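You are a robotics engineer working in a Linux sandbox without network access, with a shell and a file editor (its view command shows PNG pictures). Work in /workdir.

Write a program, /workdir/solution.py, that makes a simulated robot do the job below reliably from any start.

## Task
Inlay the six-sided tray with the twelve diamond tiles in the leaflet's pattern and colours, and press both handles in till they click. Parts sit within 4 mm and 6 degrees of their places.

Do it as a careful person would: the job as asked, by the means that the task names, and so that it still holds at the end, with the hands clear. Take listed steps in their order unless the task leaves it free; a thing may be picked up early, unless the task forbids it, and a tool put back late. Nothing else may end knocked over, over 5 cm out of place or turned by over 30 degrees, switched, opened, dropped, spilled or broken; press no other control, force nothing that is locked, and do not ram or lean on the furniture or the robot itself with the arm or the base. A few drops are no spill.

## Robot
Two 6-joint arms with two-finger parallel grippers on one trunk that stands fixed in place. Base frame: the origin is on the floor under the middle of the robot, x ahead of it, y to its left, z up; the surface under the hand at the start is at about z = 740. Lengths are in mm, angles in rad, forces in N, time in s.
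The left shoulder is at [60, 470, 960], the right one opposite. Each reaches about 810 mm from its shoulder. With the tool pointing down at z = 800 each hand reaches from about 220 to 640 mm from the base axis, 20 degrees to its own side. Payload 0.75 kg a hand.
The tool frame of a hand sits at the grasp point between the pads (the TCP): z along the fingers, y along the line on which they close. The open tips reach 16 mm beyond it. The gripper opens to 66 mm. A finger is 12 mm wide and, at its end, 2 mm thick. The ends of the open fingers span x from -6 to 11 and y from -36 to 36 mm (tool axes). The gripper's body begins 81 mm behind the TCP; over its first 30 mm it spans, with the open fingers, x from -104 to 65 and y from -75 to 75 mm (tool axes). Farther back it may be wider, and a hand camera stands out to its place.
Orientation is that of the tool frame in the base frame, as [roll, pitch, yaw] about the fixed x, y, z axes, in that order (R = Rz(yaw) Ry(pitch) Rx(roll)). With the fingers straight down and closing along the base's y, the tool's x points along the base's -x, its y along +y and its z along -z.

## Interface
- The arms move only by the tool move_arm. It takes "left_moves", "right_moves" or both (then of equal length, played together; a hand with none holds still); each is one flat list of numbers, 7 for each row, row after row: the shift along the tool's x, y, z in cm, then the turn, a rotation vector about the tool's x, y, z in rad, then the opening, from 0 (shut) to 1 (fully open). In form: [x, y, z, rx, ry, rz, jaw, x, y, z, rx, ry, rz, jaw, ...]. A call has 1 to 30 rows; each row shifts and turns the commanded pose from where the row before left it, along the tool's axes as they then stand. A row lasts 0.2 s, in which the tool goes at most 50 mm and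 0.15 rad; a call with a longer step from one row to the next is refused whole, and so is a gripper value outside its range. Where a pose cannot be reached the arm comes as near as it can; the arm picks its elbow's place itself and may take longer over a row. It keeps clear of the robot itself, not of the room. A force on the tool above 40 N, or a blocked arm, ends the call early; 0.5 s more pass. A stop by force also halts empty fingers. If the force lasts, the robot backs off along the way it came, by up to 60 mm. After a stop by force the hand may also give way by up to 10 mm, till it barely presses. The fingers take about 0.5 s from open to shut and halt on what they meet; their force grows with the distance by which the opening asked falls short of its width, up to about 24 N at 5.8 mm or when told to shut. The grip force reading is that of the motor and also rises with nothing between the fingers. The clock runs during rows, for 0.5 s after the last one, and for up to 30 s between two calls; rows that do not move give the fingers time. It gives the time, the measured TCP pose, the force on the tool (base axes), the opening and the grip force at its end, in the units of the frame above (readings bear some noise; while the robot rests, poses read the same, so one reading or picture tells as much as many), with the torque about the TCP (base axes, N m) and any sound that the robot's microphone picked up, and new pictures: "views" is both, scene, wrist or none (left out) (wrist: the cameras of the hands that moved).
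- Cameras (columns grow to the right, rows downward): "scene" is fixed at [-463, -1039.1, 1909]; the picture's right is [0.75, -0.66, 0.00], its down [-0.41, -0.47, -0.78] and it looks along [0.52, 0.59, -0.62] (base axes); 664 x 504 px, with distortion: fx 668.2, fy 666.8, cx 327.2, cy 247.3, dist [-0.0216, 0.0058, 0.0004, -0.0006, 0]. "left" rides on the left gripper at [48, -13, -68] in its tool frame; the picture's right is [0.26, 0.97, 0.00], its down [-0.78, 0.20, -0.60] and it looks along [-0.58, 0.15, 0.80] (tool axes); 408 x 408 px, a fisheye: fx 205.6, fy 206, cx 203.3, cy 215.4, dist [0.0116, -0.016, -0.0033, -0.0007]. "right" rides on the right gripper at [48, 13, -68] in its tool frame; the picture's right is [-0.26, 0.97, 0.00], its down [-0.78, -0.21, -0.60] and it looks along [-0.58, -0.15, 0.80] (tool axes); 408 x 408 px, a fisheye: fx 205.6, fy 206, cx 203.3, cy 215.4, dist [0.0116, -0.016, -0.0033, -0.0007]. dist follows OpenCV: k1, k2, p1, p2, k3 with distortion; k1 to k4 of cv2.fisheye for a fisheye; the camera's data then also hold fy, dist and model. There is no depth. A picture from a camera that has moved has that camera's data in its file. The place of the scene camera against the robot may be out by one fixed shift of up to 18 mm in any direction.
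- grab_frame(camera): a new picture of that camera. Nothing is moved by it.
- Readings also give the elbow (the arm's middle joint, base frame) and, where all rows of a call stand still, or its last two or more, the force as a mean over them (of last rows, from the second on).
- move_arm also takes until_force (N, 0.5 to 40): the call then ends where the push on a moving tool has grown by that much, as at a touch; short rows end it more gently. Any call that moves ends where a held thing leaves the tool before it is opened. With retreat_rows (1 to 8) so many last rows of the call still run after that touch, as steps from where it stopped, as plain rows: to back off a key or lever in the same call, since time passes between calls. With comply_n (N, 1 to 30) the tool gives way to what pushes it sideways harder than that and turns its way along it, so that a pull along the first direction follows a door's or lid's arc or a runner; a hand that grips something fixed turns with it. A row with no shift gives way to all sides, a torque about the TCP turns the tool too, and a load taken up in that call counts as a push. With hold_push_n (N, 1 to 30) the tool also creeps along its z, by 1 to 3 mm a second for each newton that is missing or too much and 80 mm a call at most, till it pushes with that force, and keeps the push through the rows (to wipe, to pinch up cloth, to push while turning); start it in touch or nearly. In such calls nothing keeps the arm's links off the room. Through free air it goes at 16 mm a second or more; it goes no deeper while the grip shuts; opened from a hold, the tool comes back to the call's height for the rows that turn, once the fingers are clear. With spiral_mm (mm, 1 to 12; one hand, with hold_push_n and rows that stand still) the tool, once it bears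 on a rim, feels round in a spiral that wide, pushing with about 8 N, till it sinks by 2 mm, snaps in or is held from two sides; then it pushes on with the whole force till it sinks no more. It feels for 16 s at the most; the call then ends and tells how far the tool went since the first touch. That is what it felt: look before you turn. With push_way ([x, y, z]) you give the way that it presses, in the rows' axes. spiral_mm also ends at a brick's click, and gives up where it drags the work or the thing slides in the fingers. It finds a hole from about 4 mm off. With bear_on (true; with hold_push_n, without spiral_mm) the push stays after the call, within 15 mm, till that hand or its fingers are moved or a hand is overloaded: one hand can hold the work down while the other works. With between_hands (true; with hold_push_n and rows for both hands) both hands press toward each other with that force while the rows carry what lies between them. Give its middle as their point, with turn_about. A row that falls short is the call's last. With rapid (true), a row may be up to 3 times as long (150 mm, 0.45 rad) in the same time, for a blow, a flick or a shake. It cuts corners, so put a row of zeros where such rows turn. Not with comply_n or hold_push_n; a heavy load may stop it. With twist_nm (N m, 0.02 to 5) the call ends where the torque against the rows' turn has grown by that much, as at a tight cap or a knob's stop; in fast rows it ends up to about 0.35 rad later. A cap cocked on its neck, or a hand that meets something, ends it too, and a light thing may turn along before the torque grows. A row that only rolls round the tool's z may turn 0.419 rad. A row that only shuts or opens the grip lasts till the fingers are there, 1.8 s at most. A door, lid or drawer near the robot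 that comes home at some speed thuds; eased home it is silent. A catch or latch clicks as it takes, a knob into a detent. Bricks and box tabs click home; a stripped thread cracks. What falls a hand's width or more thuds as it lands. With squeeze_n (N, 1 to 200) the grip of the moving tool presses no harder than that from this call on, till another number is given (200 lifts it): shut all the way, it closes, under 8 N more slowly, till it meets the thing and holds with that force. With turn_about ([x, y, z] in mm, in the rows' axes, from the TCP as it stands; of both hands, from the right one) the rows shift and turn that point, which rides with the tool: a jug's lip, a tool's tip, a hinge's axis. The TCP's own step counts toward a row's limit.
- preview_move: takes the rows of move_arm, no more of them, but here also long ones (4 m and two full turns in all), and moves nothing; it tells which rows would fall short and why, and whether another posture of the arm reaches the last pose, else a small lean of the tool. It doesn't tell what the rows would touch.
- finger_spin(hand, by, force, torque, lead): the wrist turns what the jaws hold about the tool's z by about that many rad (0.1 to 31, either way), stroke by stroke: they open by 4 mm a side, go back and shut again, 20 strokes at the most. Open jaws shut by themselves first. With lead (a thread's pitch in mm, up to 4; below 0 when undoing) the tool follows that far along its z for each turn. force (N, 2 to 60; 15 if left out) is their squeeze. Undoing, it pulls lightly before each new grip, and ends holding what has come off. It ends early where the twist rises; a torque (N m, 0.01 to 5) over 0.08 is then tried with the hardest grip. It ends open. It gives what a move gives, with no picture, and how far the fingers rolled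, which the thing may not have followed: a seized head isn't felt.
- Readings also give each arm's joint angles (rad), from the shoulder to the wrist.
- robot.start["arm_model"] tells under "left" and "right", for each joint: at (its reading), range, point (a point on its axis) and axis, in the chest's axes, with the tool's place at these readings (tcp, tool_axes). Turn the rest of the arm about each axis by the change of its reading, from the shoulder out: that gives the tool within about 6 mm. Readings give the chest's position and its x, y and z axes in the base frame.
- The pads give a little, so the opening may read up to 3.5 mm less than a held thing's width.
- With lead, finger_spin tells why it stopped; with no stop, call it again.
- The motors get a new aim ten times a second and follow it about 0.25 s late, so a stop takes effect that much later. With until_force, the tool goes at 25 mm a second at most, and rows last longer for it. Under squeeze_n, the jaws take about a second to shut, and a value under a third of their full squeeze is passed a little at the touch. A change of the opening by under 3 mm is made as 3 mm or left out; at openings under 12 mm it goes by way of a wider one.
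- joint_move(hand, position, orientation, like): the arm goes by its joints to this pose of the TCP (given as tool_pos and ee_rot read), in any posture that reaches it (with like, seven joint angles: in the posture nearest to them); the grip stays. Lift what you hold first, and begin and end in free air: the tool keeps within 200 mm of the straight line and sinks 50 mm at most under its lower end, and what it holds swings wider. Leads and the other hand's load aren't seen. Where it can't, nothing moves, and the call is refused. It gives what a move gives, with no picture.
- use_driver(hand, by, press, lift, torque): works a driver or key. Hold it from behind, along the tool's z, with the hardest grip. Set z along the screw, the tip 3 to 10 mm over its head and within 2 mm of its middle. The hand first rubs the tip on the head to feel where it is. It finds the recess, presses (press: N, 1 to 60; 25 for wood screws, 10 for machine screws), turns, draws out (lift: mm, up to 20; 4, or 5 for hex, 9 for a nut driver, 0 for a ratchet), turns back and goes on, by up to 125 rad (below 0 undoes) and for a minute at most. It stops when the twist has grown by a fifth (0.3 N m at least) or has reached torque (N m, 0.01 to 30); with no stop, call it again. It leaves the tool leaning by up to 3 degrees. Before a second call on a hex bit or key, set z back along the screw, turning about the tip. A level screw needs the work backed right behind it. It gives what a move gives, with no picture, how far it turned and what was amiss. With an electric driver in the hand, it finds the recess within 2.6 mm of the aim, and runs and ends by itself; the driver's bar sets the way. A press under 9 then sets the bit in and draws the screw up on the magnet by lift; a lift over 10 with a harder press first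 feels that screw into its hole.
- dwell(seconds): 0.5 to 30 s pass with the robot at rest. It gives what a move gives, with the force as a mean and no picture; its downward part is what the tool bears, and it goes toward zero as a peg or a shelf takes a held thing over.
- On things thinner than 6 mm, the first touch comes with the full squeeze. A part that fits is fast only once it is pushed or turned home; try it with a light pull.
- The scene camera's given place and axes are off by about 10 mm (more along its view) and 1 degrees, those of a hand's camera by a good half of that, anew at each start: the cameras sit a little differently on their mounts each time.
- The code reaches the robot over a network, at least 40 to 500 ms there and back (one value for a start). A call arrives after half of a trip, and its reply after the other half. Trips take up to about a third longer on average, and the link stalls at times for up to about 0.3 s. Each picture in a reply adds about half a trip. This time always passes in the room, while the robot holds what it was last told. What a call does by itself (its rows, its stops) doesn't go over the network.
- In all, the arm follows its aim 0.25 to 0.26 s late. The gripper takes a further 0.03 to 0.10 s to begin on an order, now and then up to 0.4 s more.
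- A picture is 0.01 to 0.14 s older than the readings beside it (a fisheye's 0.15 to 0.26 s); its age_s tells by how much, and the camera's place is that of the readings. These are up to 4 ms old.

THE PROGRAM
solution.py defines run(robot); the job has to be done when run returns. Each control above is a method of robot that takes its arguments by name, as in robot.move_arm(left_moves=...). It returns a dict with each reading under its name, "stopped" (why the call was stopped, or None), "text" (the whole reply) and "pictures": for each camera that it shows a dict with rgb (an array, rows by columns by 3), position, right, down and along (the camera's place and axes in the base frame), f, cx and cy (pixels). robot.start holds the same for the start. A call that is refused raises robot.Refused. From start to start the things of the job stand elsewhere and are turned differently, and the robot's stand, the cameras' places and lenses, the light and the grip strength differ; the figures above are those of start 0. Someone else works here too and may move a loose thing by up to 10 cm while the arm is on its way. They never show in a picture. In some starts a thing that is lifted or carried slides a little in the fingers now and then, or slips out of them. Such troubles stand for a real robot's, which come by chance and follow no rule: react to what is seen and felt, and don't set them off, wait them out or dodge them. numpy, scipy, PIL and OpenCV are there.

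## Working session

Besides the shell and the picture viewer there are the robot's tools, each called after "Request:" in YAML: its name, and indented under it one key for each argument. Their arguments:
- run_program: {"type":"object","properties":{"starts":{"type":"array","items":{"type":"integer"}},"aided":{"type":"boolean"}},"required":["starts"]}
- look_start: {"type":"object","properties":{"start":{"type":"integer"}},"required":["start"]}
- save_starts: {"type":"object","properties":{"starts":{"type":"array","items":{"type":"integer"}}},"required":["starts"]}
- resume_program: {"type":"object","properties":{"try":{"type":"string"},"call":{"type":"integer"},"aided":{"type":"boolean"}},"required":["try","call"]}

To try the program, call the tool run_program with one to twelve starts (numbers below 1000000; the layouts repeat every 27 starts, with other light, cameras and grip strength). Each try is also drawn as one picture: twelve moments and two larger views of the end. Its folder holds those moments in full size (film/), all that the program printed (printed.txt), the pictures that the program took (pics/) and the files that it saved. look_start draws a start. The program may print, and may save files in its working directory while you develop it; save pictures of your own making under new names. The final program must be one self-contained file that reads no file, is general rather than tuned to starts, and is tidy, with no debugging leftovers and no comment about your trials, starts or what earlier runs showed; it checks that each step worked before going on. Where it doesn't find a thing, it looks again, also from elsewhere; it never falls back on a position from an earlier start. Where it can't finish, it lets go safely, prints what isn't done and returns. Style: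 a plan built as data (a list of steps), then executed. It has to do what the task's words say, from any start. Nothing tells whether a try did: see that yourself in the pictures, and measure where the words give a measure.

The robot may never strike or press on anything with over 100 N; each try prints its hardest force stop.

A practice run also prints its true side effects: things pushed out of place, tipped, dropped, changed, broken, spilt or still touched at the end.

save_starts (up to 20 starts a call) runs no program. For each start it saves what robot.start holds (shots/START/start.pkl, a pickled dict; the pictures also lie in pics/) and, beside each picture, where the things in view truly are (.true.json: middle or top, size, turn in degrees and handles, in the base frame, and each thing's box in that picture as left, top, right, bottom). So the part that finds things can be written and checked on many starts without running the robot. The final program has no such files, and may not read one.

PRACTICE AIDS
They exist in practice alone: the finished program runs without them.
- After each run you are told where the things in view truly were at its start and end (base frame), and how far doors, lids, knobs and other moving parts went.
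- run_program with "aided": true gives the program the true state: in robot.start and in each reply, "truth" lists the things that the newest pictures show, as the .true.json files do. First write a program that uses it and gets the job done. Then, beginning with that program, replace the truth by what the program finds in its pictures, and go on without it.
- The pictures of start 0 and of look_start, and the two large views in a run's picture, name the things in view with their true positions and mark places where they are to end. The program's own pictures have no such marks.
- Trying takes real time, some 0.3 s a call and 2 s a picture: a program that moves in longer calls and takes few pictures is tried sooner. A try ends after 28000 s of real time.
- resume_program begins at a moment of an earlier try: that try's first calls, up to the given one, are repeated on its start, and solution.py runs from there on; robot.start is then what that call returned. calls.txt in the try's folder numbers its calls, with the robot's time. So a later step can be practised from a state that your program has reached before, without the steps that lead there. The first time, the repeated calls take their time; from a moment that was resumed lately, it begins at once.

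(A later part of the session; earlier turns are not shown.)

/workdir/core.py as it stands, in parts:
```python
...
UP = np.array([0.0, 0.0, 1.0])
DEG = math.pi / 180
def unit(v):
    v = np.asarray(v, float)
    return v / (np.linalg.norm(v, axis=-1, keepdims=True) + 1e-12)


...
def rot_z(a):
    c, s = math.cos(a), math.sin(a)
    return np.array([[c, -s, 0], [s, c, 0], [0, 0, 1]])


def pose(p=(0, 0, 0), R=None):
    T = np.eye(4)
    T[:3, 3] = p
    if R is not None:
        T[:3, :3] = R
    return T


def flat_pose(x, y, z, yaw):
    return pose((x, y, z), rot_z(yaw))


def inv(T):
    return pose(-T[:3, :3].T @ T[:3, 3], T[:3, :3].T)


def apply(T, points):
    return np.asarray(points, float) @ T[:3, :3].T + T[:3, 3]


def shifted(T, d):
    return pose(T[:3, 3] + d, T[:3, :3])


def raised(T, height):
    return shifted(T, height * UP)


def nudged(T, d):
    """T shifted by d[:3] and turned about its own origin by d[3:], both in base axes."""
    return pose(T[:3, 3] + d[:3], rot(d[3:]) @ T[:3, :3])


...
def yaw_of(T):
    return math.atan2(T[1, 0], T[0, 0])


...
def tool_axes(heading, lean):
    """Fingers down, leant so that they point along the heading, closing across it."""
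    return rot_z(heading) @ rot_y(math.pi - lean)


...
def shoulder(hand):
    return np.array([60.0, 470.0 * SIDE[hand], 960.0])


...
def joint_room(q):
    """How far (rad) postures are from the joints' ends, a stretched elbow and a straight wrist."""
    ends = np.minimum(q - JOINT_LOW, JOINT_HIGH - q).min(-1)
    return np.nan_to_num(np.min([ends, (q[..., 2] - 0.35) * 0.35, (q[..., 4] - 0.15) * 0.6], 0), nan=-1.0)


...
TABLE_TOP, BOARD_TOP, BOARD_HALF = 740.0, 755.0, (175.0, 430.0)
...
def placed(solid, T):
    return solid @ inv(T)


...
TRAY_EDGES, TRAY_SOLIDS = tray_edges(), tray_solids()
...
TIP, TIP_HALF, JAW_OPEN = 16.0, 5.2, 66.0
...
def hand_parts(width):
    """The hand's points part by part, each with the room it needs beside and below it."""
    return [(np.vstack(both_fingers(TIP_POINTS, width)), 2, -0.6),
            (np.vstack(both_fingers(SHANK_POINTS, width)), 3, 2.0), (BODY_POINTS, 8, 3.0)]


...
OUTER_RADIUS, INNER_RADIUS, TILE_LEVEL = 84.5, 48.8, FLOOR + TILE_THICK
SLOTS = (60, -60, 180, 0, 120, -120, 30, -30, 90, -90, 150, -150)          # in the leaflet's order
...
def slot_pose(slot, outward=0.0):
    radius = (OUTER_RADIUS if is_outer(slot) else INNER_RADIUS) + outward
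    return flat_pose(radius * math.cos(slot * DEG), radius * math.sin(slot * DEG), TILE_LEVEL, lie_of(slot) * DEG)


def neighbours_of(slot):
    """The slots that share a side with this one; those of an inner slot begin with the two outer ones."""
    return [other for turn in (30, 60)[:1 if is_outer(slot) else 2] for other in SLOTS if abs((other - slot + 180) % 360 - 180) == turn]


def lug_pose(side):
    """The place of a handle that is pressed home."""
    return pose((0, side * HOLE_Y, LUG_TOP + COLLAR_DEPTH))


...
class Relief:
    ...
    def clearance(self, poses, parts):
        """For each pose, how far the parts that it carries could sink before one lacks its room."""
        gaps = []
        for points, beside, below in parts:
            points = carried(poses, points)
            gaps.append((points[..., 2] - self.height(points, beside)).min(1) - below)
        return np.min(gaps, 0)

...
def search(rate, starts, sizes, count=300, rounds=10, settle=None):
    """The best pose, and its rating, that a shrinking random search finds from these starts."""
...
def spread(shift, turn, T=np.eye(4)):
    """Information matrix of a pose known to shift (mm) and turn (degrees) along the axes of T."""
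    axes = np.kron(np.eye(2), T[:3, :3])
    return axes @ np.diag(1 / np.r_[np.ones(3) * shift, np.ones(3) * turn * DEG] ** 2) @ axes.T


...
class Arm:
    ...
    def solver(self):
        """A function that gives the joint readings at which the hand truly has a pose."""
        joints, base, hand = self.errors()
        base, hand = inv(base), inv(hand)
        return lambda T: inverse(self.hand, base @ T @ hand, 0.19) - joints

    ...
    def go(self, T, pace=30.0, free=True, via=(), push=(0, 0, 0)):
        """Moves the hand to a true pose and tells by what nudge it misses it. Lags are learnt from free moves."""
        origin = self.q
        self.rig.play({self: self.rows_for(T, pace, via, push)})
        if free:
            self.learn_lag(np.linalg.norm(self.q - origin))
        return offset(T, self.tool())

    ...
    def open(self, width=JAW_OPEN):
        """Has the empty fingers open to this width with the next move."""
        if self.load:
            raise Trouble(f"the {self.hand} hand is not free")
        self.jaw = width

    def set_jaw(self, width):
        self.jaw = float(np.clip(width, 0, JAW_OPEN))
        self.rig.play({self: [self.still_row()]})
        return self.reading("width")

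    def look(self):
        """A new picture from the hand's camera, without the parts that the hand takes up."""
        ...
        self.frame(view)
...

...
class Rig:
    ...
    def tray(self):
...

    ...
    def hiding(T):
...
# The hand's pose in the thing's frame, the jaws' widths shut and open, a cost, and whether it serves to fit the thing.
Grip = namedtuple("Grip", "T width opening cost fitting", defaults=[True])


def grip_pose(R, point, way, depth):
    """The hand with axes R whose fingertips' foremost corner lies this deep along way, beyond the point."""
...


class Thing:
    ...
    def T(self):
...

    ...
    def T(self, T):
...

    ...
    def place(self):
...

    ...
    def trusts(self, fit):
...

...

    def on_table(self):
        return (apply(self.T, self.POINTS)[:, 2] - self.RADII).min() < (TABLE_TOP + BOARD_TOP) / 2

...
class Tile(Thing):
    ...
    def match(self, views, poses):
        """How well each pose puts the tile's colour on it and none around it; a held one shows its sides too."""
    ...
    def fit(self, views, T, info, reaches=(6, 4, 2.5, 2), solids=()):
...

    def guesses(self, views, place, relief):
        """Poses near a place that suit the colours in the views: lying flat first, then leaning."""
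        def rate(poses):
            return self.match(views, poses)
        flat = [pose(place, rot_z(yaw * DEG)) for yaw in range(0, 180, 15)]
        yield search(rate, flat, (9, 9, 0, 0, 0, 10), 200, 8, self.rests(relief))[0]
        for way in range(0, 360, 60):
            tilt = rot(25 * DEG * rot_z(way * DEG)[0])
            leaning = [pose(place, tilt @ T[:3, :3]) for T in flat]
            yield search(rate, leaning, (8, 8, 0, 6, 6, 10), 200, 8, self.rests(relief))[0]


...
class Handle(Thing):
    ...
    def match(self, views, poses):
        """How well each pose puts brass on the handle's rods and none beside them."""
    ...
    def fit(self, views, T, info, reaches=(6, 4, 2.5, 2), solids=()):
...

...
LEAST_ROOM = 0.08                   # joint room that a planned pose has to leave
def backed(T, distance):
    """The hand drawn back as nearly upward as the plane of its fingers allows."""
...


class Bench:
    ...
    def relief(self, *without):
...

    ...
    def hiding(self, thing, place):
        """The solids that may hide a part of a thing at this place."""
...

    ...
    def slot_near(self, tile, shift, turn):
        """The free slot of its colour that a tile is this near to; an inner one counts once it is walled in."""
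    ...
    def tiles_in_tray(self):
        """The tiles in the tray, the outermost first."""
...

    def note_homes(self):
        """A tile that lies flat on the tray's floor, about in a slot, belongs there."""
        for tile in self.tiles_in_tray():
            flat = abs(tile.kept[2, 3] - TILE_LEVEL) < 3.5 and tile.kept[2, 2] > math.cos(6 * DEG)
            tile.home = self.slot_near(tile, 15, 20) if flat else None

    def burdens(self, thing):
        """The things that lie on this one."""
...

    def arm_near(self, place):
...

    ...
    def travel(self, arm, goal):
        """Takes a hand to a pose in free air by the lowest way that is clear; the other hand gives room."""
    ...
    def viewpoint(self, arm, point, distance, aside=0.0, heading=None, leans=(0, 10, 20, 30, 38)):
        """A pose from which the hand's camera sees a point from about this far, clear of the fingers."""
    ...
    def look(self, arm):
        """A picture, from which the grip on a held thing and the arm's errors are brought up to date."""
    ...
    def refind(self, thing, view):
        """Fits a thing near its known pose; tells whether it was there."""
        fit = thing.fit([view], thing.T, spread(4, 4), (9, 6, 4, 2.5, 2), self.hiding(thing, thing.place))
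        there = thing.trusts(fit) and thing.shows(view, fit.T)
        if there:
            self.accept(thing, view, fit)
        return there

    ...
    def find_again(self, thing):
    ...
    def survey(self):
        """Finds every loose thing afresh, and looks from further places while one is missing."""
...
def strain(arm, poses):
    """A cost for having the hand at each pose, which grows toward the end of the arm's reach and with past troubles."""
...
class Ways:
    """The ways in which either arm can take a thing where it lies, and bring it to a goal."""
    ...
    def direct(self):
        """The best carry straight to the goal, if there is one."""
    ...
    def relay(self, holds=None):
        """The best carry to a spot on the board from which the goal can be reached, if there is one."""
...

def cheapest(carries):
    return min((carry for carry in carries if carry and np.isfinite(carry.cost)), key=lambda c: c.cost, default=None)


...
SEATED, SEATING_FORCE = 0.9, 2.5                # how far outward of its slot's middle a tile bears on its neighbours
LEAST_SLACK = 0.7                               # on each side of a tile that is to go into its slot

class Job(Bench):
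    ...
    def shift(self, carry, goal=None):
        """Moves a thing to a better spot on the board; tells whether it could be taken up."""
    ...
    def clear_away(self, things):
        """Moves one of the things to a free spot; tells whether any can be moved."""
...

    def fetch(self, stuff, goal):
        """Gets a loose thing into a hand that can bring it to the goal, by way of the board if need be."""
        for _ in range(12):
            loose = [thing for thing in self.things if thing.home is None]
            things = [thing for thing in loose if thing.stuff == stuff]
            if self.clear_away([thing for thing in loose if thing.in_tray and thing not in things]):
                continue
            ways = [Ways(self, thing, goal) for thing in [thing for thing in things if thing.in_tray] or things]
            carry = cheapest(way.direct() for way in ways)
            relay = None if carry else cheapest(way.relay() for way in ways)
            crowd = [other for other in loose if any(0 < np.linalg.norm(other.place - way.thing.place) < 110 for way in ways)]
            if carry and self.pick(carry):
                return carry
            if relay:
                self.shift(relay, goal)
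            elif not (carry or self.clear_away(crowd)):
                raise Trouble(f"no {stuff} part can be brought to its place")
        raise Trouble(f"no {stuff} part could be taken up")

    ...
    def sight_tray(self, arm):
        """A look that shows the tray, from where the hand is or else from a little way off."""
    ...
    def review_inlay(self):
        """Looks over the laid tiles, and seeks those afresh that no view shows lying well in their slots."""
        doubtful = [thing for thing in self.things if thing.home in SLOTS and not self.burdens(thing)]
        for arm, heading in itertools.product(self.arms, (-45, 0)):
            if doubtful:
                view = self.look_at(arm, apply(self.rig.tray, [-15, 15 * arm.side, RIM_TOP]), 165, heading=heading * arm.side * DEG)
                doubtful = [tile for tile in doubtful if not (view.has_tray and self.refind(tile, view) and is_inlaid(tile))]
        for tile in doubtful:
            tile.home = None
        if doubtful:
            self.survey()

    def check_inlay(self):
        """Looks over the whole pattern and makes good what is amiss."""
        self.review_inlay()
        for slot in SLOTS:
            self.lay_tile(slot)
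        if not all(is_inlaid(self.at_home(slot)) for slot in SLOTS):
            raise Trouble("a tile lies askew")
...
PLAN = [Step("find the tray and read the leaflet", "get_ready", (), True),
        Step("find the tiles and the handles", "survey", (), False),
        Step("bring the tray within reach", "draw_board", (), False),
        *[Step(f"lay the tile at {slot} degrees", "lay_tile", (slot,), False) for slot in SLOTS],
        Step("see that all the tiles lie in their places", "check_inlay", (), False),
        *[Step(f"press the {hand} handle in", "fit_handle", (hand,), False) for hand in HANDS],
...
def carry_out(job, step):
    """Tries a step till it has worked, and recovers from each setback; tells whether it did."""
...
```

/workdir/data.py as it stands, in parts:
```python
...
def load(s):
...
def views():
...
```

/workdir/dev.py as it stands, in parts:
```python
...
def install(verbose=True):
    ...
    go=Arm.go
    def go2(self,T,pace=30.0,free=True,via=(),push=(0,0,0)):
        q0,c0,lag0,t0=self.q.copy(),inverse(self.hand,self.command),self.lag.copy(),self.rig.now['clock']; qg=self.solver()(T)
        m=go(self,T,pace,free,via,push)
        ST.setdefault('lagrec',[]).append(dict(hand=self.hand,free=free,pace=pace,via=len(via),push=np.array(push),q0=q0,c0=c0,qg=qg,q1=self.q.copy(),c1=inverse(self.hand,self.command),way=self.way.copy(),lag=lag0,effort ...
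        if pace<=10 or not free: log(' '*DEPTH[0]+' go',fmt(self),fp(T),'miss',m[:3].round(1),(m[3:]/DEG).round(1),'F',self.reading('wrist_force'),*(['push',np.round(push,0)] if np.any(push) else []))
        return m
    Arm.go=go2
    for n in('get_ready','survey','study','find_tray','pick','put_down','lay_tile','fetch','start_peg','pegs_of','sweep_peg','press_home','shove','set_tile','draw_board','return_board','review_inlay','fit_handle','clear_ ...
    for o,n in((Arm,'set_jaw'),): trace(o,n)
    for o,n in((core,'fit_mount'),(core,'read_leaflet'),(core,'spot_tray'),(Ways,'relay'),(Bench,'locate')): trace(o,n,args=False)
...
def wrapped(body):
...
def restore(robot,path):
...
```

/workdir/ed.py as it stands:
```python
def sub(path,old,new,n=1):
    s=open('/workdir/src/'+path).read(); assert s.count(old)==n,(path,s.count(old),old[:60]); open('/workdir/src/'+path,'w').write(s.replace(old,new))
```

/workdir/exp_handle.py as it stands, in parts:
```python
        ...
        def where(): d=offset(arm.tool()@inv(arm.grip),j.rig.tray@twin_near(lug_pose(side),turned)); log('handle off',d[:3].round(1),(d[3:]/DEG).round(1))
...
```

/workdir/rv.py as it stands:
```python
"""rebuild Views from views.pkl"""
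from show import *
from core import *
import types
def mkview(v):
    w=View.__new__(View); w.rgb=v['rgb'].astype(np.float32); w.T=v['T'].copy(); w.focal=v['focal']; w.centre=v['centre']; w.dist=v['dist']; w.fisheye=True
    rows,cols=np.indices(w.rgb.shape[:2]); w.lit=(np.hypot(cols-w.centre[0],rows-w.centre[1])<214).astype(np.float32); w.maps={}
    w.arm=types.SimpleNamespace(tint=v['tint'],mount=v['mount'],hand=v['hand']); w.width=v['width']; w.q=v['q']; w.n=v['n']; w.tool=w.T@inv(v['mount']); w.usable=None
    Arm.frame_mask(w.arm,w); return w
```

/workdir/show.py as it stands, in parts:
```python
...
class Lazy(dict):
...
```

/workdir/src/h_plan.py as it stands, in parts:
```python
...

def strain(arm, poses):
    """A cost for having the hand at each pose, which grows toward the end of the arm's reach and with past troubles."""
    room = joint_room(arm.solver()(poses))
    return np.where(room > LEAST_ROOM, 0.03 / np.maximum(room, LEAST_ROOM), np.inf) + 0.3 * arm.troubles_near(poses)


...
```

```bash
cd /workdir && for p in 16:825 18:679 57:771; do s=${p%:*}; n=${p#*:}; echo == $s; sed -n "$((n-42)),${n}p" runs/031_start$s/log.txt | cut -c1-150 | grep -v -E "set_jaw|tray view| go |refind|clear_away" | tail -13; done; grep -h -A1 -E "> start_peg" runs/031_*/log.txt | grep start_peg | cut -c1-150
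```

```text
== 16
1320   > pick  <1.11 brass(334.8,-69.4,762.5 y-135.0 t88.6) R w12/24 c0.25 tool-tilt21 ->(494.0,-54.0,809.2 y179.8 t0.0)>
1351   < pick  = True 
1351  < fetch  = <1.11 brass(332.9,-69.8,762.0 y-133.5 t89.3) R w12/24 c0.25 tool-tilt21 ->(494.0,-54.0,809.2 y179.8 t0.0)> [1.7s]
1351  > start_peg  <1.11 brass(332.9,-69.8,762.0 y-133.5 t89.3) R w12/24 c0.25 tool-tilt21 ->(494.0,-54.0,809.2 y179.8 t0.0)> -1.00
1371    grip view171 shift(tool) [0.1 0.7 0.2] turn [ 1.9 -0.4  0.7] (102, 130) 1 (102, 130) w 11.8
1374    grip view172 shift(tool) [-0.   0.1 -0.2] turn [ 0.4  0.3 -0.1] (98, 127) 1 (98, 127) w 11.8
1377    grip view173 shift(tool) [ 0.1 -0.   1.2] turn [-1.9 -1.6  0.2] (89, 126) 18 (99, 128) w 11.8
1386    grip view174 shift(tool) [-0.1 -0.  -0.8] turn [-5.6  6.9  0.3] (101, 129) 1 (101, 129) w 11.8
1386 STROKE 0 174 [-1.1 -1.1  0.2] [-1.1 -0.8  0. ]
1398    grip view175 shift(tool) [-0.4  0.  -1.8] turn [-7.1  1.3  0. ] (97, 131) 18 (104, 130) w 11.8
1398 STROKE 0 175 [-1.4 -0.8  0.1] [-1.5 -0.7  0. ]
1400  ! start_peg Trouble('the handle has turned too far in the fingers')
1400 ! fit_handle Trouble('the handle has turned too far in the fingers')
== 18
1169    grip view126 shift(tool) [0.1 0.9 0.5] turn [-0.5 -0.6  0.8] (102, 132) 1 (102, 132) w 11.7
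1172    grip view127 shift(tool) [ 0.1  0.5 -4.3] turn [ 4.1 -1.1 -0.7] (93, 131) 35 (95, 133) w 11.7
1176    grip view128 shift(tool) [-0.1 -0.3  3.5] turn [-5.7 -1.6 -0.1] (88, 129) 35 (96, 132) w 11.7
1187    grip view129 shift(tool) [-0.2  0.2 -2.2] turn [-2.6  5.1 -0.2] (92, 126) 35 (101, 129) w 11.9
1187 STROKE 0 129 [ 0.9 -0.5 -0.1] [ 1.  -0.7  0. ]
1200    grip view130 shift(tool) [-0.4 -0.1  0.5] turn [-3.6  5.1  0.3] (86, 127) 35 (97, 132) w 11.9
1200 STROKE 0 130 [ 0.7  0.1 -0.5] [ 0.8 -0.6 -0. ]
1202  ! start_peg Trouble('the handle has turned too far in the fingers')
1202 ! fit_handle Trouble('the handle has turned too far in the fingers')
1205 > put_down  R
1205  < relay  = <0.18 brass(494.6,-145.1,815.3 y175.3 t4.2) R w12/20.9 c0.00 tool-tilt75 ->(431.0,-284.9,764.9 y104.5 t86.8)> 
1216 STOP stopped in row 18 (right hand): the held thing left the tool; the commanded pose is now the measured one
1216 ! put_down Trouble('a move was stopped: stopped in row 18 (right hand): the held thing left the tool; the commanded pose is now the measured one'
== 57
1257  < fetch  = <0.56 brass(597.8,409.1,797.8 y89.8 t2.1) L w12/24 c0.00 tool-tilt61 ->(480.5,204.4,809.2 y0.8 t0.0)> 
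1257  > start_peg  <0.56 brass(597.8,409.1,797.8 y89.8 t2.1) L w12/24 c0.00 tool-tilt61 ->(480.5,204.4,809.2 y0.8 t0.0)> 1.00
1270    grip view146 shift(tool) [ 0.4  0.  -0.7] turn [ 1.   1.  -0.7] (92, 110) 1 (92, 110) w 11.2
1273    grip view147 shift(tool) [-0.  -0.   0.3] turn [ 0.8 -0.7  0.2] (97, 112) 1 (97, 112) w 11.2
1276    grip view148 shift(tool) [ 0.  -0.  -0.2] turn [-0.   0.2 -0.1] (98, 111) 1 (98, 111) w 11.2
1284    grip view149 shift(tool) [-0.2  0.1 -1.4] turn [ 3.6  4.2 -0.3] (94, 113) 1 (94, 113) w 11.0
1284 STROKE 0 149 [ 0.8  0.9 -0.3] [0.8 1.3 0. ]
1295    grip view150 shift(tool) [-0.6 -0.  -1.2] turn [3.1 5.5 0.2] (89, 113) 1 (89, 113) w 10.8
1295 STROKE 0 150 [ 0.7  0.7 -0.3] [0.8 1.1 0. ]
1306    grip view151 shift(tool) [-0.1  0.6  0.5] turn [12.7  2.2 -2.9] (61, 111) 35 (67, 114) w 10.1
1306 STROKE 0 151 [ 0.6  2.8 -0.1] [0.7 3.  0. ]
1308  ! start_peg Trouble('the handle has turned too far in the fingers')
1308 ! fit_handle Trouble('the handle has turned too far in the fingers')
943  > start_peg  <0.59 brass(537.9,446.3,762.5 y-15.8 t89.5) L w12/24 c0.05 tool-tilt30 ->(494.7,205.4,809.2 y0.9 t0.0)> 1.00
1082  > start_peg  <0.71 brass(376.2,-301.3,763.0 y151.8 t87.2) R w12/24 c0.05 tool-tilt17 ->(498.4,-44.3,809.2 y-179.1 t0.0)> -1.00
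1219  > start_peg  <1.06 brass(335.4,-87.0,762.4 y-135.6 t90.0) L w12/24 c0.25 tool-tilt30 ->(495.1,195.7,809.2 y-0.2 t0.0)> 1.00
1351  > start_peg  <1.11 brass(332.9,-69.8,762.0 y-133.5 t89.3) R w12/24 c0.25 tool-tilt21 ->(494.0,-54.0,809.2 y179.8 t0.0)> -1.00
1510  > start_peg  <1.14 brass(393.4,-189.9,762.2 y104.5 t89.9) R w12/24 c0.25 tool-tilt20 ->(493.1,-53.8,809.2 y179.5 t0.0)> -1.00
1003  > start_peg  <1.34 brass(333.9,-145.5,762.6 y-134.1 t89.7) L w12/24 c0.37 tool-tilt32 ->(493.3,100.0,809.2 y-0.2 t0.0)> 1.00
1158  > start_peg  <1.13 brass(337.1,101.0,762.1 y-38.8 t89.7) R w12/24 c0.25 tool-tilt20 ->(492.7,-149.8,809.2 y179.7 t0.0)> -1.00
1311  > start_peg  <1.01 brass(392.7,-240.0,763.1 y41.4 t88.7) R w12/24 c0.25 tool-tilt29 ->(490.4,-150.3,809.2 y179.2 t0.0)> -1.00
1557  > start_peg  <1.39 brass(337.9,-138.4,762.4 y-121.3 t89.8) L w12/24 c0.37 tool-tilt32 ->(501.6,102.6,809.2 y-0.6 t0.0)> 1.00
1697  > start_peg  <1.33 brass(343.7,138.1,762.3 y-46.4 t89.7) R w12/24 c0.37 tool-tilt32 ->(499.0,-147.1,809.2 y179.3 t0.0)> -1.00
2031  > start_peg  <1.37 brass(333.6,-143.7,762.2 y-133.4 t89.5) L w12/24 c0.37 tool-tilt32 ->(491.9,102.2,809.2 y0.3 t0.0)> 1.00
2166  > start_peg  <1.11 brass(331.9,95.7,762.1 y-44.7 t89.5) R w12/24 c0.25 tool-tilt19 ->(493.5,-147.5,809.2 y-179.7 t0.0)> -1.00
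1162  > start_peg  <1.10 brass(336.0,-83.3,761.8 y-135.7 t88.4) L w12/24 c0.25 tool-tilt22 ->(490.5,201.2,809.2 y0.6 t0.0)> 1.00
1301  > start_peg  <0.81 brass(354.1,-107.2,762.5 y43.3 t89.0) R w12/24 c0.05 tool-tilt19 ->(492.9,-48.3,809.2 y-179.6 t0.0)> -1.00
1037  > start_peg  <1.12 brass(715.1,297.7,748.5 y-88.6 t88.8) L w12/24 c0.25 tool-tilt39 ->(481.0,104.9,809.2 y0.4 t0.0)> 1.00
1158  > start_peg  <1.07 brass(526.1,-359.5,762.6 y-14.5 t88.8) R w12/24 c0.25 tool-tilt19 ->(482.8,-144.7,809.2 y-179.5 t0.0)> -1.00
1257  > start_peg  <0.56 brass(597.8,409.1,797.8 y89.8 t2.1) L w12/24 c0.00 tool-tilt61 ->(480.5,204.4,809.2 y0.8 t0.0)> 1.00
1450  > start_peg  <1.04 brass(479.7,340.1,762.8 y46.5 t88.2) L w12/24 c0.25 tool-tilt18 ->(480.2,204.3,809.2 y0.8 t0.0)> 1.00
```

```bash
cd /workdir && cat > t33.py <<'E'
from rv import *
import re
R=[]
for d in sorted(glob.glob('runs/031_*')):
    V=[Lazy(v,d) for v in pickle.load(open(d+'/views.pkl','rb'))]; by={}
    for l in open(d+'/log.txt'):
        m=re.search(r'refind view(\d+) (\w+)\((\S+),(\S+),(\S+) y(\S+) t(\S+)\) (\w+)',l)
        if m and m.group(2)!='brass' and 769<float(m.group(5))<780: by.setdefault(int(m.group(1)),[]).append((m.group(2),*map(float,m.groups()[2:7])))
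    for n,ts in by.items():
        v=V[n]
        if not v.get('tray') or n%2: continue
        w=mkview(v); tray=v['tray'][0]; rig=types.SimpleNamespace(arms=[],tray=tray)
        for col,x,y,z,yaw,tilt in ts:
            t=Tile(rig,col,np.eye(4)); sol=[placed(s,tray) for s in TRAY_SOLIDS]; RE=(9,6,4,2.5,2)
            L=flat_pose(x,y,BOARD_TOP+TILE_LEVEL,yaw*DEG)
            free=t.fit([w],L,spread(4,4),RE,sol); S=spread((4,4,.25),(.3,.3,4)); flat=t.fit([w],L,S,RE,sol)
            ray=unit(free.T[:3,3]-w.T[:3,3]); out=[]
            for dz in(4,8):
                low=t.fit([w],shifted(flat.T,ray*dz/abs(ray[2])),S,RE,sol); out.append(free.merit-low.merit)
            low=t.fit([w],nudged(shifted(flat.T,ray*4/abs(ray[2])),np.r_[0,0,0,flat.T[:3,1]*6*DEG]),S,RE,sol)
            R.append((np.linalg.norm(free.T[:3,3]-w.T[:3,3]),free.merit-flat.merit,*out,free.merit-low.merit,free.T[2,3]-L[2,3],math.acos(free.T[2,2])/DEG,flat.T[2,3]-L[2,3],np.linalg.norm((free.T-flat.T)[:2,3])))
R=np.array(R); np.set_printoptions(suppress=True,linewidth=150); print('dist dflat dlow4 dlow8 dtilt zfree tiltfree zflat dxy')
for lo,hi in((0,140),(140,180),(180,400)):
    r=R[(R[:,0]>lo)&(R[:,0]<=hi)]; print(lo,len(r)); print(np.percentile(r,[1,10,50,90,99],axis=0).round(1))
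E
python t33.py
```

```text
dist dflat dlow4 dlow8 dtilt zfree tiltfree zflat dxy
0 91
[[110.9  -3.5   6.   10.3   8.1  -1.3   0.1  -0.1   0. ]
 [118.8   0.   16.2  19.8  13.   -0.7   0.3  -0.1   0. ]
 [132.5   0.   30.   31.   23.8   0.    0.5  -0.    0.1]
 [137.9   1.   36.   46.   37.2   0.9   1.4   0.1   0.6]
 [139.7  11.2  42.4  51.7  43.4   1.9   2.5   0.1   1.2]]
140 281
[[140.5  -7.2  -0.9   8.2   1.4  -2.3   0.   -0.1   0. ]
 [143.7  -1.    5.   13.6   7.6  -1.3   0.2  -0.1   0.1]
 [159.4   0.   18.6  26.   18.    0.1   0.7  -0.    0.3]
 [175.3   4.6  36.   36.   34.    1.2   2.4   0.1   0.8]
 [179.3  18.   37.1  47.   42.    1.9   4.5   0.1   2. ]]
180 186
[[180.8  -7.   -1.    1.5   0.8  -2.8   0.1  -0.1   0.1]
 [182.5  -1.6   0.1   7.6   3.6  -1.9   0.3  -0.    0.2]
 [198.5   0.    9.2  12.8  12.   -0.3   1.1  -0.    0.8]
 [225.4  11.   18.   27.3  24.    1.2   2.7   0.    2. ]
 [319.   17.2  24.2  35.8  37.5   3.7   4.6   0.    3.3]]
```

```bash
cd /workdir && python - <<'E'
from ed import sub
sub('f_find.py','''    def on_table(self):''','''    def refit(self, view, solids):
        return self.fit([view], self.T, spread(4, 4), WIDE_REACHES, solids)

    def on_table(self):''')
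sub('f_find.py','''Grip = namedtuple("Grip", "T width opening cost fitting", defaults=[True])
''','''Grip = namedtuple("Grip", "T width opening cost fitting", defaults=[True])
WIDE_REACHES = (9, 6, 4, 2.5, 2)
''')
sub('f_find.py','''    def guesses(self, views, place, relief):
        """Poses near a place that suit the colours in the views: lying flat first, then leaning."""
        def rate(poses):
            return self.match(views, poses)
''','''    def refit(self, view, solids):
        """In the tray it is taken to lie flat on the floor, unless another pose suits clearly better."""
        free = super().refit(view, solids)
        if not self.in_tray:
            return free
        level = self.rig.tray @ flat_pose(*self.kept[:2, 3], TILE_LEVEL, yaw_of(self.kept))
        flat = self.fit([view], level, spread((4, 4, 0.25), (0.3, 0.3, 4)), WIDE_REACHES, solids)
        return flat if self.trusts(flat) and (flat.merit > free.merit - 7 or on_floor(inv(self.rig.tray) @ free.T)) else free

    def guesses(self, views, place, relief):
        """Poses near a place that suit the colours in the views: in a slot, lying flat, then leaning."""
        def rate(poses):
            return self.match(views, poses)
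        for T in (self.rig.tray @ slot_pose(slot) for slot in SLOTS):
            if np.linalg.norm(T[:2, 3] - place[:2]) < 22 and rate(T[None])[0] > 0.3:
                yield T
''')
sub('c_shapes.py','''def neighbours_of(slot):''','''def on_floor(T):
    """Whether a tile with this pose in the tray lies flat on its floor."""
    return abs(T[2, 3] - TILE_LEVEL) < 3.5 and T[2, 2] > math.cos(5.5 * DEG)


def neighbours_of(slot):''')
sub('g_bench.py','''            flat = abs(tile.kept[2, 3] - TILE_LEVEL) < 3.5 and tile.kept[2, 2] > math.cos(6 * DEG)
            tile.home = self.slot_near(tile, 15, 20) if flat else None''','''            tile.home = self.slot_near(tile, 15, 20) if on_floor(tile.kept) else None''')
sub('g_bench.py','''thing.fit([view], thing.T, spread(4, 4), (9, 6, 4, 2.5, 2), self.hiding(thing, thing.place))''','''thing.refit(view, self.hiding(thing, thing.place))''')
sub('i_job.py','''        """Looks over the laid tiles, and seeks those afresh that no view shows lying well in their slots."""
        doubtful = [thing for thing in self.things if thing.home in SLOTS and not self.burdens(thing)]
''','''        """Looks over the tiles in the tray, closely at any that seem amiss, and seeks afresh those that have gone."""
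        doubtful, gone = [tile for tile in self.tiles_in_tray() if not self.burdens(tile)], []
''')
sub('i_job.py','''        for tile in doubtful:
            tile.home = None
        if doubtful:
            self.survey()
''','''        for tile in doubtful:
            arm = self.arm_near(tile.place)
            arm.open()
            self.travel(arm, self.viewpoint(arm, tile.place, 140))
            if not self.refind(tile, self.sight_tray(arm)):
                gone.append(tile)
        for tile in gone:
            tile.home = None
        if gone:
            self.survey()
''')
sub('h_plan.py','''def cheapest(carries):''','''def best_drag(bench, thing):
    """How to draw a thing nearer by bearing on it with the shut fingers: an arm, its first pose and its shift."""
    arm, others = bench.arm_near(thing.place), bench.relief(thing)
    radial, points = math.atan2(*(thing.place - shoulder(arm.hand))[1::-1]), apply(thing.T, thing.POINTS)
    outward, tops = rot_z(radial)[:, 0], apply(thing.T, thing.INSIDE) + np.ravel(thing.RADII)[0] * UP
    poses = np.array([grip_pose(tool_axes(radial, lean * DEG), top + 2 * outward, -UP, 0)
                      for top in tops for lean in range(0, 51, 5)])
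    costs = strain(arm, poses) + 1 + poses[:, 2, 2] + np.repeat(np.linalg.norm(tops - thing.place, axis=1), 11) / 100
    for distance in (50, 30):
        shifts = np.linspace(0, -distance, 11)[:, None] * outward
        gap = np.min([others.clearance(pose(shift) @ poses, hand_parts(0)) for shift in shifts[::5]], 0)
        free = (others.height(points + shifts[:, None]) < others.height(points) + 1).all()
        if free and np.isfinite(costs[gap > 0]).any():
            return arm, poses[gap > 0][costs[gap > 0].argmin()], shifts[-1]
    return None


def cheapest(carries):''')
sub('i_job.py','''    def fetch(self, stuff, goal):''','''    def drag(self, thing):
        """Draws a thing nearer that cannot be taken where it lies; tells whether there is a way to."""
        plan = best_drag(self, thing)
        if plan is None:
            return False
        (arm, T, shift), planned = plan, thing.place
        arm.open()
        self.travel(arm, backed(T, 60))
        self.refind(thing, self.look(arm))
        T = shifted(T, (thing.place - planned) * [1, 1, 0])
        arm.set_jaw(0)
        for height in (25, 10):
            arm.go(raised(T, height), 10)
        for goal in (T, shifted(T, shift)):
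            arm.go(goal, 4, free=False, push=-DRAGGING_FORCE * UP)
        arm.go(raised(shifted(T, shift), 50), 10, free=False)
        self.find_again(thing)
        return True

    def fetch(self, stuff, goal):''')
sub('i_job.py','elif not (carry or self.clear_away(crowd)):','elif not (carry or self.clear_away(crowd) or any(self.drag(way.thing) for way in ways)):')
sub('i_job.py','''LEAST_SLACK = 0.7 ''','''DRAGGING_FORCE = 4.0
LEAST_SLACK = 0.7 ''')
E
sed -i "s/,'clear_away')/,'clear_away','drag')/" dev.py; ./build.sh; cat > t27.py <<'E'
import pickle,time
from core import *
j,n=pickle.load(open('runs/031_start57/cp_fit_handleright.pkl','rb')); print(n,len(Handle.GRIPS))
h=[t for t in j.things if isinstance(t,Handle) and t.home is None][0]; T0=h.T; print(T0[:3,3])
for dx in (0,-10,10,20,30):
    h.T=shifted(T0,(dx,0,0)); t=time.time(); w=Ways(j,h,raised(j.rig.tray@lug_pose(-1),4)); c=w.direct() or w.relay(); print(dx,'take',c and round(c.cost,2),round(time.time()-t,1),end=' ')
    p=best_drag(j,h)
    if p: arm,T,s=p; print(arm.hand,apply(T,TIP*UP).round(0),math.acos(-T[2,2])/DEG,T[:3,0].round(1),s.round(0),joint_room(arm.solver()(T)),joint_room(arm.solver()(backed(T,60))))
    else: print(None)
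E
python t27.py
```

```text
711 3984
[ 725.99855511 -212.12783531  747.8698124 ]
0 take None 0.5 right [ 728. -225.  757.] 40.000000000000014 [-0.7 -0.3 -0.6] [-47. -18.  -0.] 0.08748711532935283 0.1639992671484923
-10 take 6.3 0.5 right [ 718. -213.  757.] 40.000000000000014 [-0.7 -0.3 -0.6] [-47. -18.  -0.] 0.11281498782648058 0.182453997484682
10 take None 0.4 right [ 738. -253.  758.] 40.000000000000014 [-0.7 -0.3 -0.6] [-47. -18.  -0.] 0.08611204701805653 0.16228934814602258
20 take None 0.4 None
30 take None 0.4 None
```

```bash
cd /workdir && python - <<'E'
from ed import sub
sub('h_plan.py','''def strain(arm, poses):''','''def strain(arm, poses, least=LEAST_ROOM):''')
sub('h_plan.py','''np.where(room > LEAST_ROOM, 0.03 / np.maximum(room, LEAST_ROOM), np.inf)''','''np.where(room > least, 0.03 / np.maximum(room, least), np.inf)''')
sub('h_plan.py','''    costs = strain(arm, poses) + 1 + poses[:, 2, 2] + np.repeat(''','''    costs = strain(arm, poses, LEAST_ROOM / 2) + 1 + poses[:, 2, 2] + np.repeat(''')
E
./build.sh; python t27.py; cat > solution.py <<'E'
import sys; sys.path.insert(0,'/workdir')
from dev import *
def body(robot):
    j=restore(robot,'031_start57/cp_fit_handleright.pkl')
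    for st in PLAN[-4:]: print(st.name,carry_out(j,st))
run=wrapped(body)
E
```

```text
711 3984
[ 725.99855511 -212.12783531  747.8698124 ]
0 take None 0.5 right [ 728. -221.  757.] 40.000000000000014 [-0.7 -0.3 -0.6] [-47. -18.  -0.] 0.07985375741142575 0.1586517667416534
-10 take 6.3 0.6 right [ 718. -213.  757.] 40.000000000000014 [-0.7 -0.3 -0.6] [-47. -18.  -0.] 0.11281498782648058 0.182453997484682
10 take None 0.4 right [ 738. -245.  758.] 40.000000000000014 [-0.7 -0.3 -0.6] [-47. -18.  -0.] 0.07252549909566741 0.15279559767824336
20 take None 0.4 None
30 take None 0.4 None
```

Request:
resume_program:
  try: "031_start57"
  call: 711
  aided: true

```text
start 57: the program ran to its end; ended at 3275 s after 694 calls; force stops 0; side effects: none; picture: runs/032_start57/film.png
truly, at the start (base frame, mm): cream diamond tile middle [418.0, 305.0, 761.0], turned 122.0 degrees; cream diamond tile middle [626.0, -157.0, 761.0], turned -95.0 degrees; cream diamond tile middle [548.0, 427.0, 761.0], turned -88.0 degrees; cream diamond tile middle [544.0, -300.0, 761.0], turned 79.0 degrees; green diamond tile middle [551.0, -131.0, 761.0], turned 90.0 degrees; green diamond tile middle [626.0, 307.0, 761.0], turned -88.0 degrees; green diamond tile middle [622.0, -307.0, 761.0], turned 89.0 degrees; green diamond tile middle [460.0, 427.0, 761.0], turned -86.0 degrees; blue diamond tile middle [636.0, 427.0, 761.0], turned -88.0 degrees; blue diamond tile middle [435.0, -144.0, 761.0], turned 83.0 degrees; blue diamond tile middle [538.0, 307.0, 761.0], turned -86.0 degrees; blue diamond tile middle [460.0, -277.0, 761.0], turned -95.0 degrees; brass handle middle [710.0, 405.0, 781.0], turned 0.0 degrees; brass handle middle [756.0, -218.0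, 758.0], turned 2.0 degrees; inlay carrying board middle [575.0, 75.0, 753.0], turned -90.0 degrees; six-sided tray middle [595.0, 75.0, 765.0], turned -90.0 degrees
truly, at the end (base frame, mm): cream diamond tile middle [670.0, 78.0, 769.0], turned -90.0 degrees; cream diamond tile middle [588.0, 30.0, 769.0], turned -90.0 degrees; cream diamond tile middle [504.0, 77.0, 769.0], turned 90.0 degrees; cream diamond tile middle [587.0, 125.0, 769.0], turned -90.0 degrees; green diamond tile middle [546.0, 53.0, 769.0], turned 30.0 degrees; green diamond tile middle [545.0, 149.0, 769.0], turned -150.0 degrees; green diamond tile middle [629.0, 6.0, 769.0], turned -150.0 degrees; green diamond tile middle [629.0, 102.0, 769.0], turned 30.0 degrees; blue diamond tile middle [629.0, 54.0, 769.0], turned 150.0 degrees; blue diamond tile middle [547.0, 5.0, 769.0], turned 150.0 degrees; blue diamond tile middle [628.0, 151.0, 769.0], turned 150.0 degrees; blue diamond tile middle [546.0, 101.0, 769.0], turned 150.0 degrees; brass handle middle [589.0, 202.0, 789.0], turned -90.0 degrees; brass handle middle [775.0, -207.0, 747.0], turned -178.0 degrees
press the right handle in: no brass part can be brought to its place
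find the loose things again: not found: handle
press the right handle in: no brass part can be brought to its place
find the loose things again: not found: handle
press the right handle in: no brass part can be brought to its place
press the right handle in: no brass part can be brought to its place
press the right handle in: no brass part can be brought to its place
find the loose things again: not found: handle
press the right handle in: no brass part can be brought to its place
press the right handle in: no brass part can be brought to its place
press the right handle in: no brass part can be brought to its place
find the loose things again: not found: handle
press the right handle in: no brass part can be brought to its place
press the right handle in False
see that the tiles still lie in their places True
put the board back: the board has not gone back far enough
put the board back: the board has not gone back far enough
put the board back: the board has not gone back far enough
put the board back True
take the hands clear True
```

```bash
cd /workdir; head -50 runs/032_start57/log.txt | cut -c1-170 | grep -v -E "tray view|clear_away"; grep -c "> drag" runs/032_start57/log.txt; grep -E "HAUL|return_board" runs/032_start57/log.txt | cut -c1-170 | awk 'NR%3==0' | tail -22
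```

```text
1580 > fit_handle  right
1580  > fetch 
1580   < relay  = None 
1580   > drag  brass(726.0,-212.1,747.9 y-90.1 t89.0)
1586     refind view0 brass(725.4,-212.7,748.6 y-89.8 t89.7) True (138, 183) [-0.6 -0.6  0.7] [1.1 1.3 0.3]
1588    < set_jaw R 0 = 0.00 
1590     go R (717.6,-225.7,794.7 y-158.8 t40.0) miss [-0.9  1.4 -0.4] [0.1 0.1 0. ] F [0.6, 1.7, 1.0]
1592     go R (717.6,-225.7,779.7 y-158.8 t40.0) miss [-0.3  0.1 -0.6] [-0.1  0.1  0. ] F [-4.9, -2.0, 2.2]
1594     go R (717.6,-225.7,769.7 y-158.8 t40.0) miss [0.8 0.5 0.2] [ 0.3 -0.2 -0.1] F [-6.1, -2.2, 5.4] push [-0. -0. -4.]
1606     go R (671.0,-243.7,769.7 y-158.8 t40.0) miss [ 3.1  0.1 12.1] [ 0.2 -0.9  0. ] F [6.8, 3.4, 1.6] push [-0. -0. -4.]
1609     go R (671.0,-243.7,819.7 y-158.8 t40.0) miss [ 3.6  2.4 16.4] [ 0.9 -1.4  0.1] F [3.1, 0.6, -1.7]
1609    > study  brass(725.4,-212.7,748.6 y-89.8 t89.7) [725.4, -212.7, 748.6]
1616     < locate  = fit(729.2,-211.1,747.3 y-90.7 t89.4) 155/177 
1616    < study  = True 
1616   < drag  = True 
1616   < relay  = None 
1616   > drag  brass(729.2,-211.1,747.3 y-90.7 t89.4)
1620     refind view3 brass(727.8,-211.8,748.3 y-89.8 t89.4) True (132, 179) [-1.4 -0.7  1.1] [1.2 0.  0.8]
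1621    < set_jaw R 0 = 0.00 
1623     go R (719.9,-232.8,794.3 y-158.8 t40.0) miss [-1.9 -0.5 -7.4] [-0.6  0.6  0.1] F [1.6, 0.9, 1.0]
1625     go R (719.9,-232.8,779.3 y-158.8 t40.0) miss [-1.3  0.1 -2.2] [-0.3  0.4 -0. ] F [-2.8, -0.1, 1.7]
1627     go R (719.9,-232.8,769.3 y-158.8 t40.0) miss [-0.8  1.3 -0.4] [0.2 0.1 0.3] F [-5.9, -1.9, 5.6] push [-0. -0. -4.]
1639     go R (673.2,-250.8,769.3 y-158.8 t40.0) miss [ 3.7  1.3 10.2] [ 0.5 -1.1 -0. ] F [5.0, 2.1, -2.1] push [-0. -0. -4.]
1642     go R (673.2,-250.8,819.3 y-158.8 t40.0) miss [0.8 0.1 3.3] [ 0.3 -0.4 -0.1] F [3.0, 0.0, -1.9]
1642    > study  brass(727.8,-211.8,748.3 y-89.8 t89.4) [727.8, -211.8, 748.3]
1649     < locate  = fit(733.5,-211.1,747.9 y-90.1 t89.2) 140/166 
1649    < study  = True 
1649   < drag  = True 
1649   < relay  = None 
1649   > drag  brass(733.5,-211.1,747.9 y-90.1 t89.2)
1653     refind view6 brass(733.1,-211.5,748.5 y-89.1 t89.3) True (154, 191) [-0.4 -0.4  0.6] [1.5 0.1 0.9]
1654    < set_jaw R 0 = 0.00 
1657     go R (725.3,-244.5,795.1 y-159.0 t40.0) miss [ 0.6 -0.3  2.4] [-0.  -0.3 -0.1] F [-0.5, 0.1, 1.3]
1658     go R (725.3,-244.5,780.1 y-159.0 t40.0) miss [-1.9 -0.4 -1.3] [ 0.1  0.3 -0.1] F [-7.4, -2.9, 1.6]
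1660     go R (725.3,-244.5,770.1 y-159.0 t40.0) miss [0.5 0.2 0.2] [ 0.   0.2 -0. ] F [0.7, 0.2, 7.3] push [-0. -0. -4.]
1672     go R (678.6,-262.4,770.1 y-159.0 t40.0) miss [ 3.7 -0.1  8.2] [ 0.6 -1.  -0.3] F [5.0, 3.0, -1.8] push [-0. -0. -4.]
1675     go R (678.6,-262.4,820.1 y-159.0 t40.0) miss [ 0.4 -1.  -0.8] [-0.1  0.1 -0.2] F [3.3, 1.5, -2.0]
1675    > study  brass(733.1,-211.5,748.5 y-89.1 t89.3) [733.1, -211.5, 748.5]
12
2847 HAUL [5.6 1.8] [2.0, 4.0] [[6.1, 0.4, 2.5], [9.9, -4.4, 2.0]] [[-9.0, 3.6, 2.2], [-10.7, -5.9, 2.7]]
2854 HAUL [8.3 4.8] [5.0, 11.0] [[4.2, 0.3, 1.5], [7.7, -5.2, 0.2]] [[-9.9, 1.7, 0.7], [-13.9, -4.6, 0.2]]
2860 HAUL [20.7 19. ] [6.0, 14.0] [[2.2, 0.4, 1.0], [3.9, -5.8, -1.0]] [[-8.4, 2.4, 1.3], [-17.1, -6.1, 1.8]]
2883 ! return_board Trouble('the board has not gone back far enough')
2977 HAUL [6.8 7.1] [2.0, 3.0] [[8.6, 1.4, 3.8], [8.2, -6.0, -4.2]] [[-10.3, 1.9, 1.6], [-10.6, -8.5, 7.3]]
2983 HAUL [10.5 14.7] [9.0, 7.0] [[8.0, 1.9, 2.9], [3.9, -7.0, -6.3]] [[-18.3, 4.2, 1.9], [-12.0, -5.9, 9.9]]
3060 > return_board 
3100 HAUL [5.5 3.1] [4.0, 6.0] [[7.1, 3.7, 3.4], [9.5, -5.0, 1.4]] [[-10.9, 2.6, 0.6], [-11.6, -5.6, 2.9]]
3106 HAUL [12.1 10.6] [7.0, 11.0] [[5.2, 4.3, 1.3], [6.6, -6.1, -1.0]] [[-11.6, 2.0, 1.6], [-14.2, -4.7, 2.2]]
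3113 HAUL [31.2 32.3] [8.0, 12.0] [[2.5, 4.5, -0.6], [1.4, -4.8, -3.2]] [[-11.6, 0.6, 1.3], [-12.8, -3.3, 1.7]]
3138 ! return_board Trouble('the board has not gone back far enough')
3230 HAUL [4.4 2.2] [3.0, 4.0] [[7.6, 1.7, 3.2], [9.8, -4.4, 3.1]] [[-12.6, 4.2, 0.2], [-10.2, -6.4, 2.5]]
3236 HAUL [10.6  8.4] [6.0, 9.0] [[4.2, 1.6, 3.5], [6.4, -4.8, 2.4]] [[-11.8, 3.6, -0.9], [-11.4, -4.3, 0.0]]
3242 HAUL [26.4 25.4] [7.0, 12.0] [[2.3, 1.9, 2.2], [3.4, -5.8, -0.7]] [[-13.3, 2.7, 1.5], [-15.7, -6.2, 0.6]]
3249 HAUL [45.2 47. ] [8.0, 12.0] [[3.5, 2.5, 2.5], [1.7, -3.9, -2.8]] [[-13.7, 2.1, 0.7], [-14.6, -5.1, 1.2]]
```

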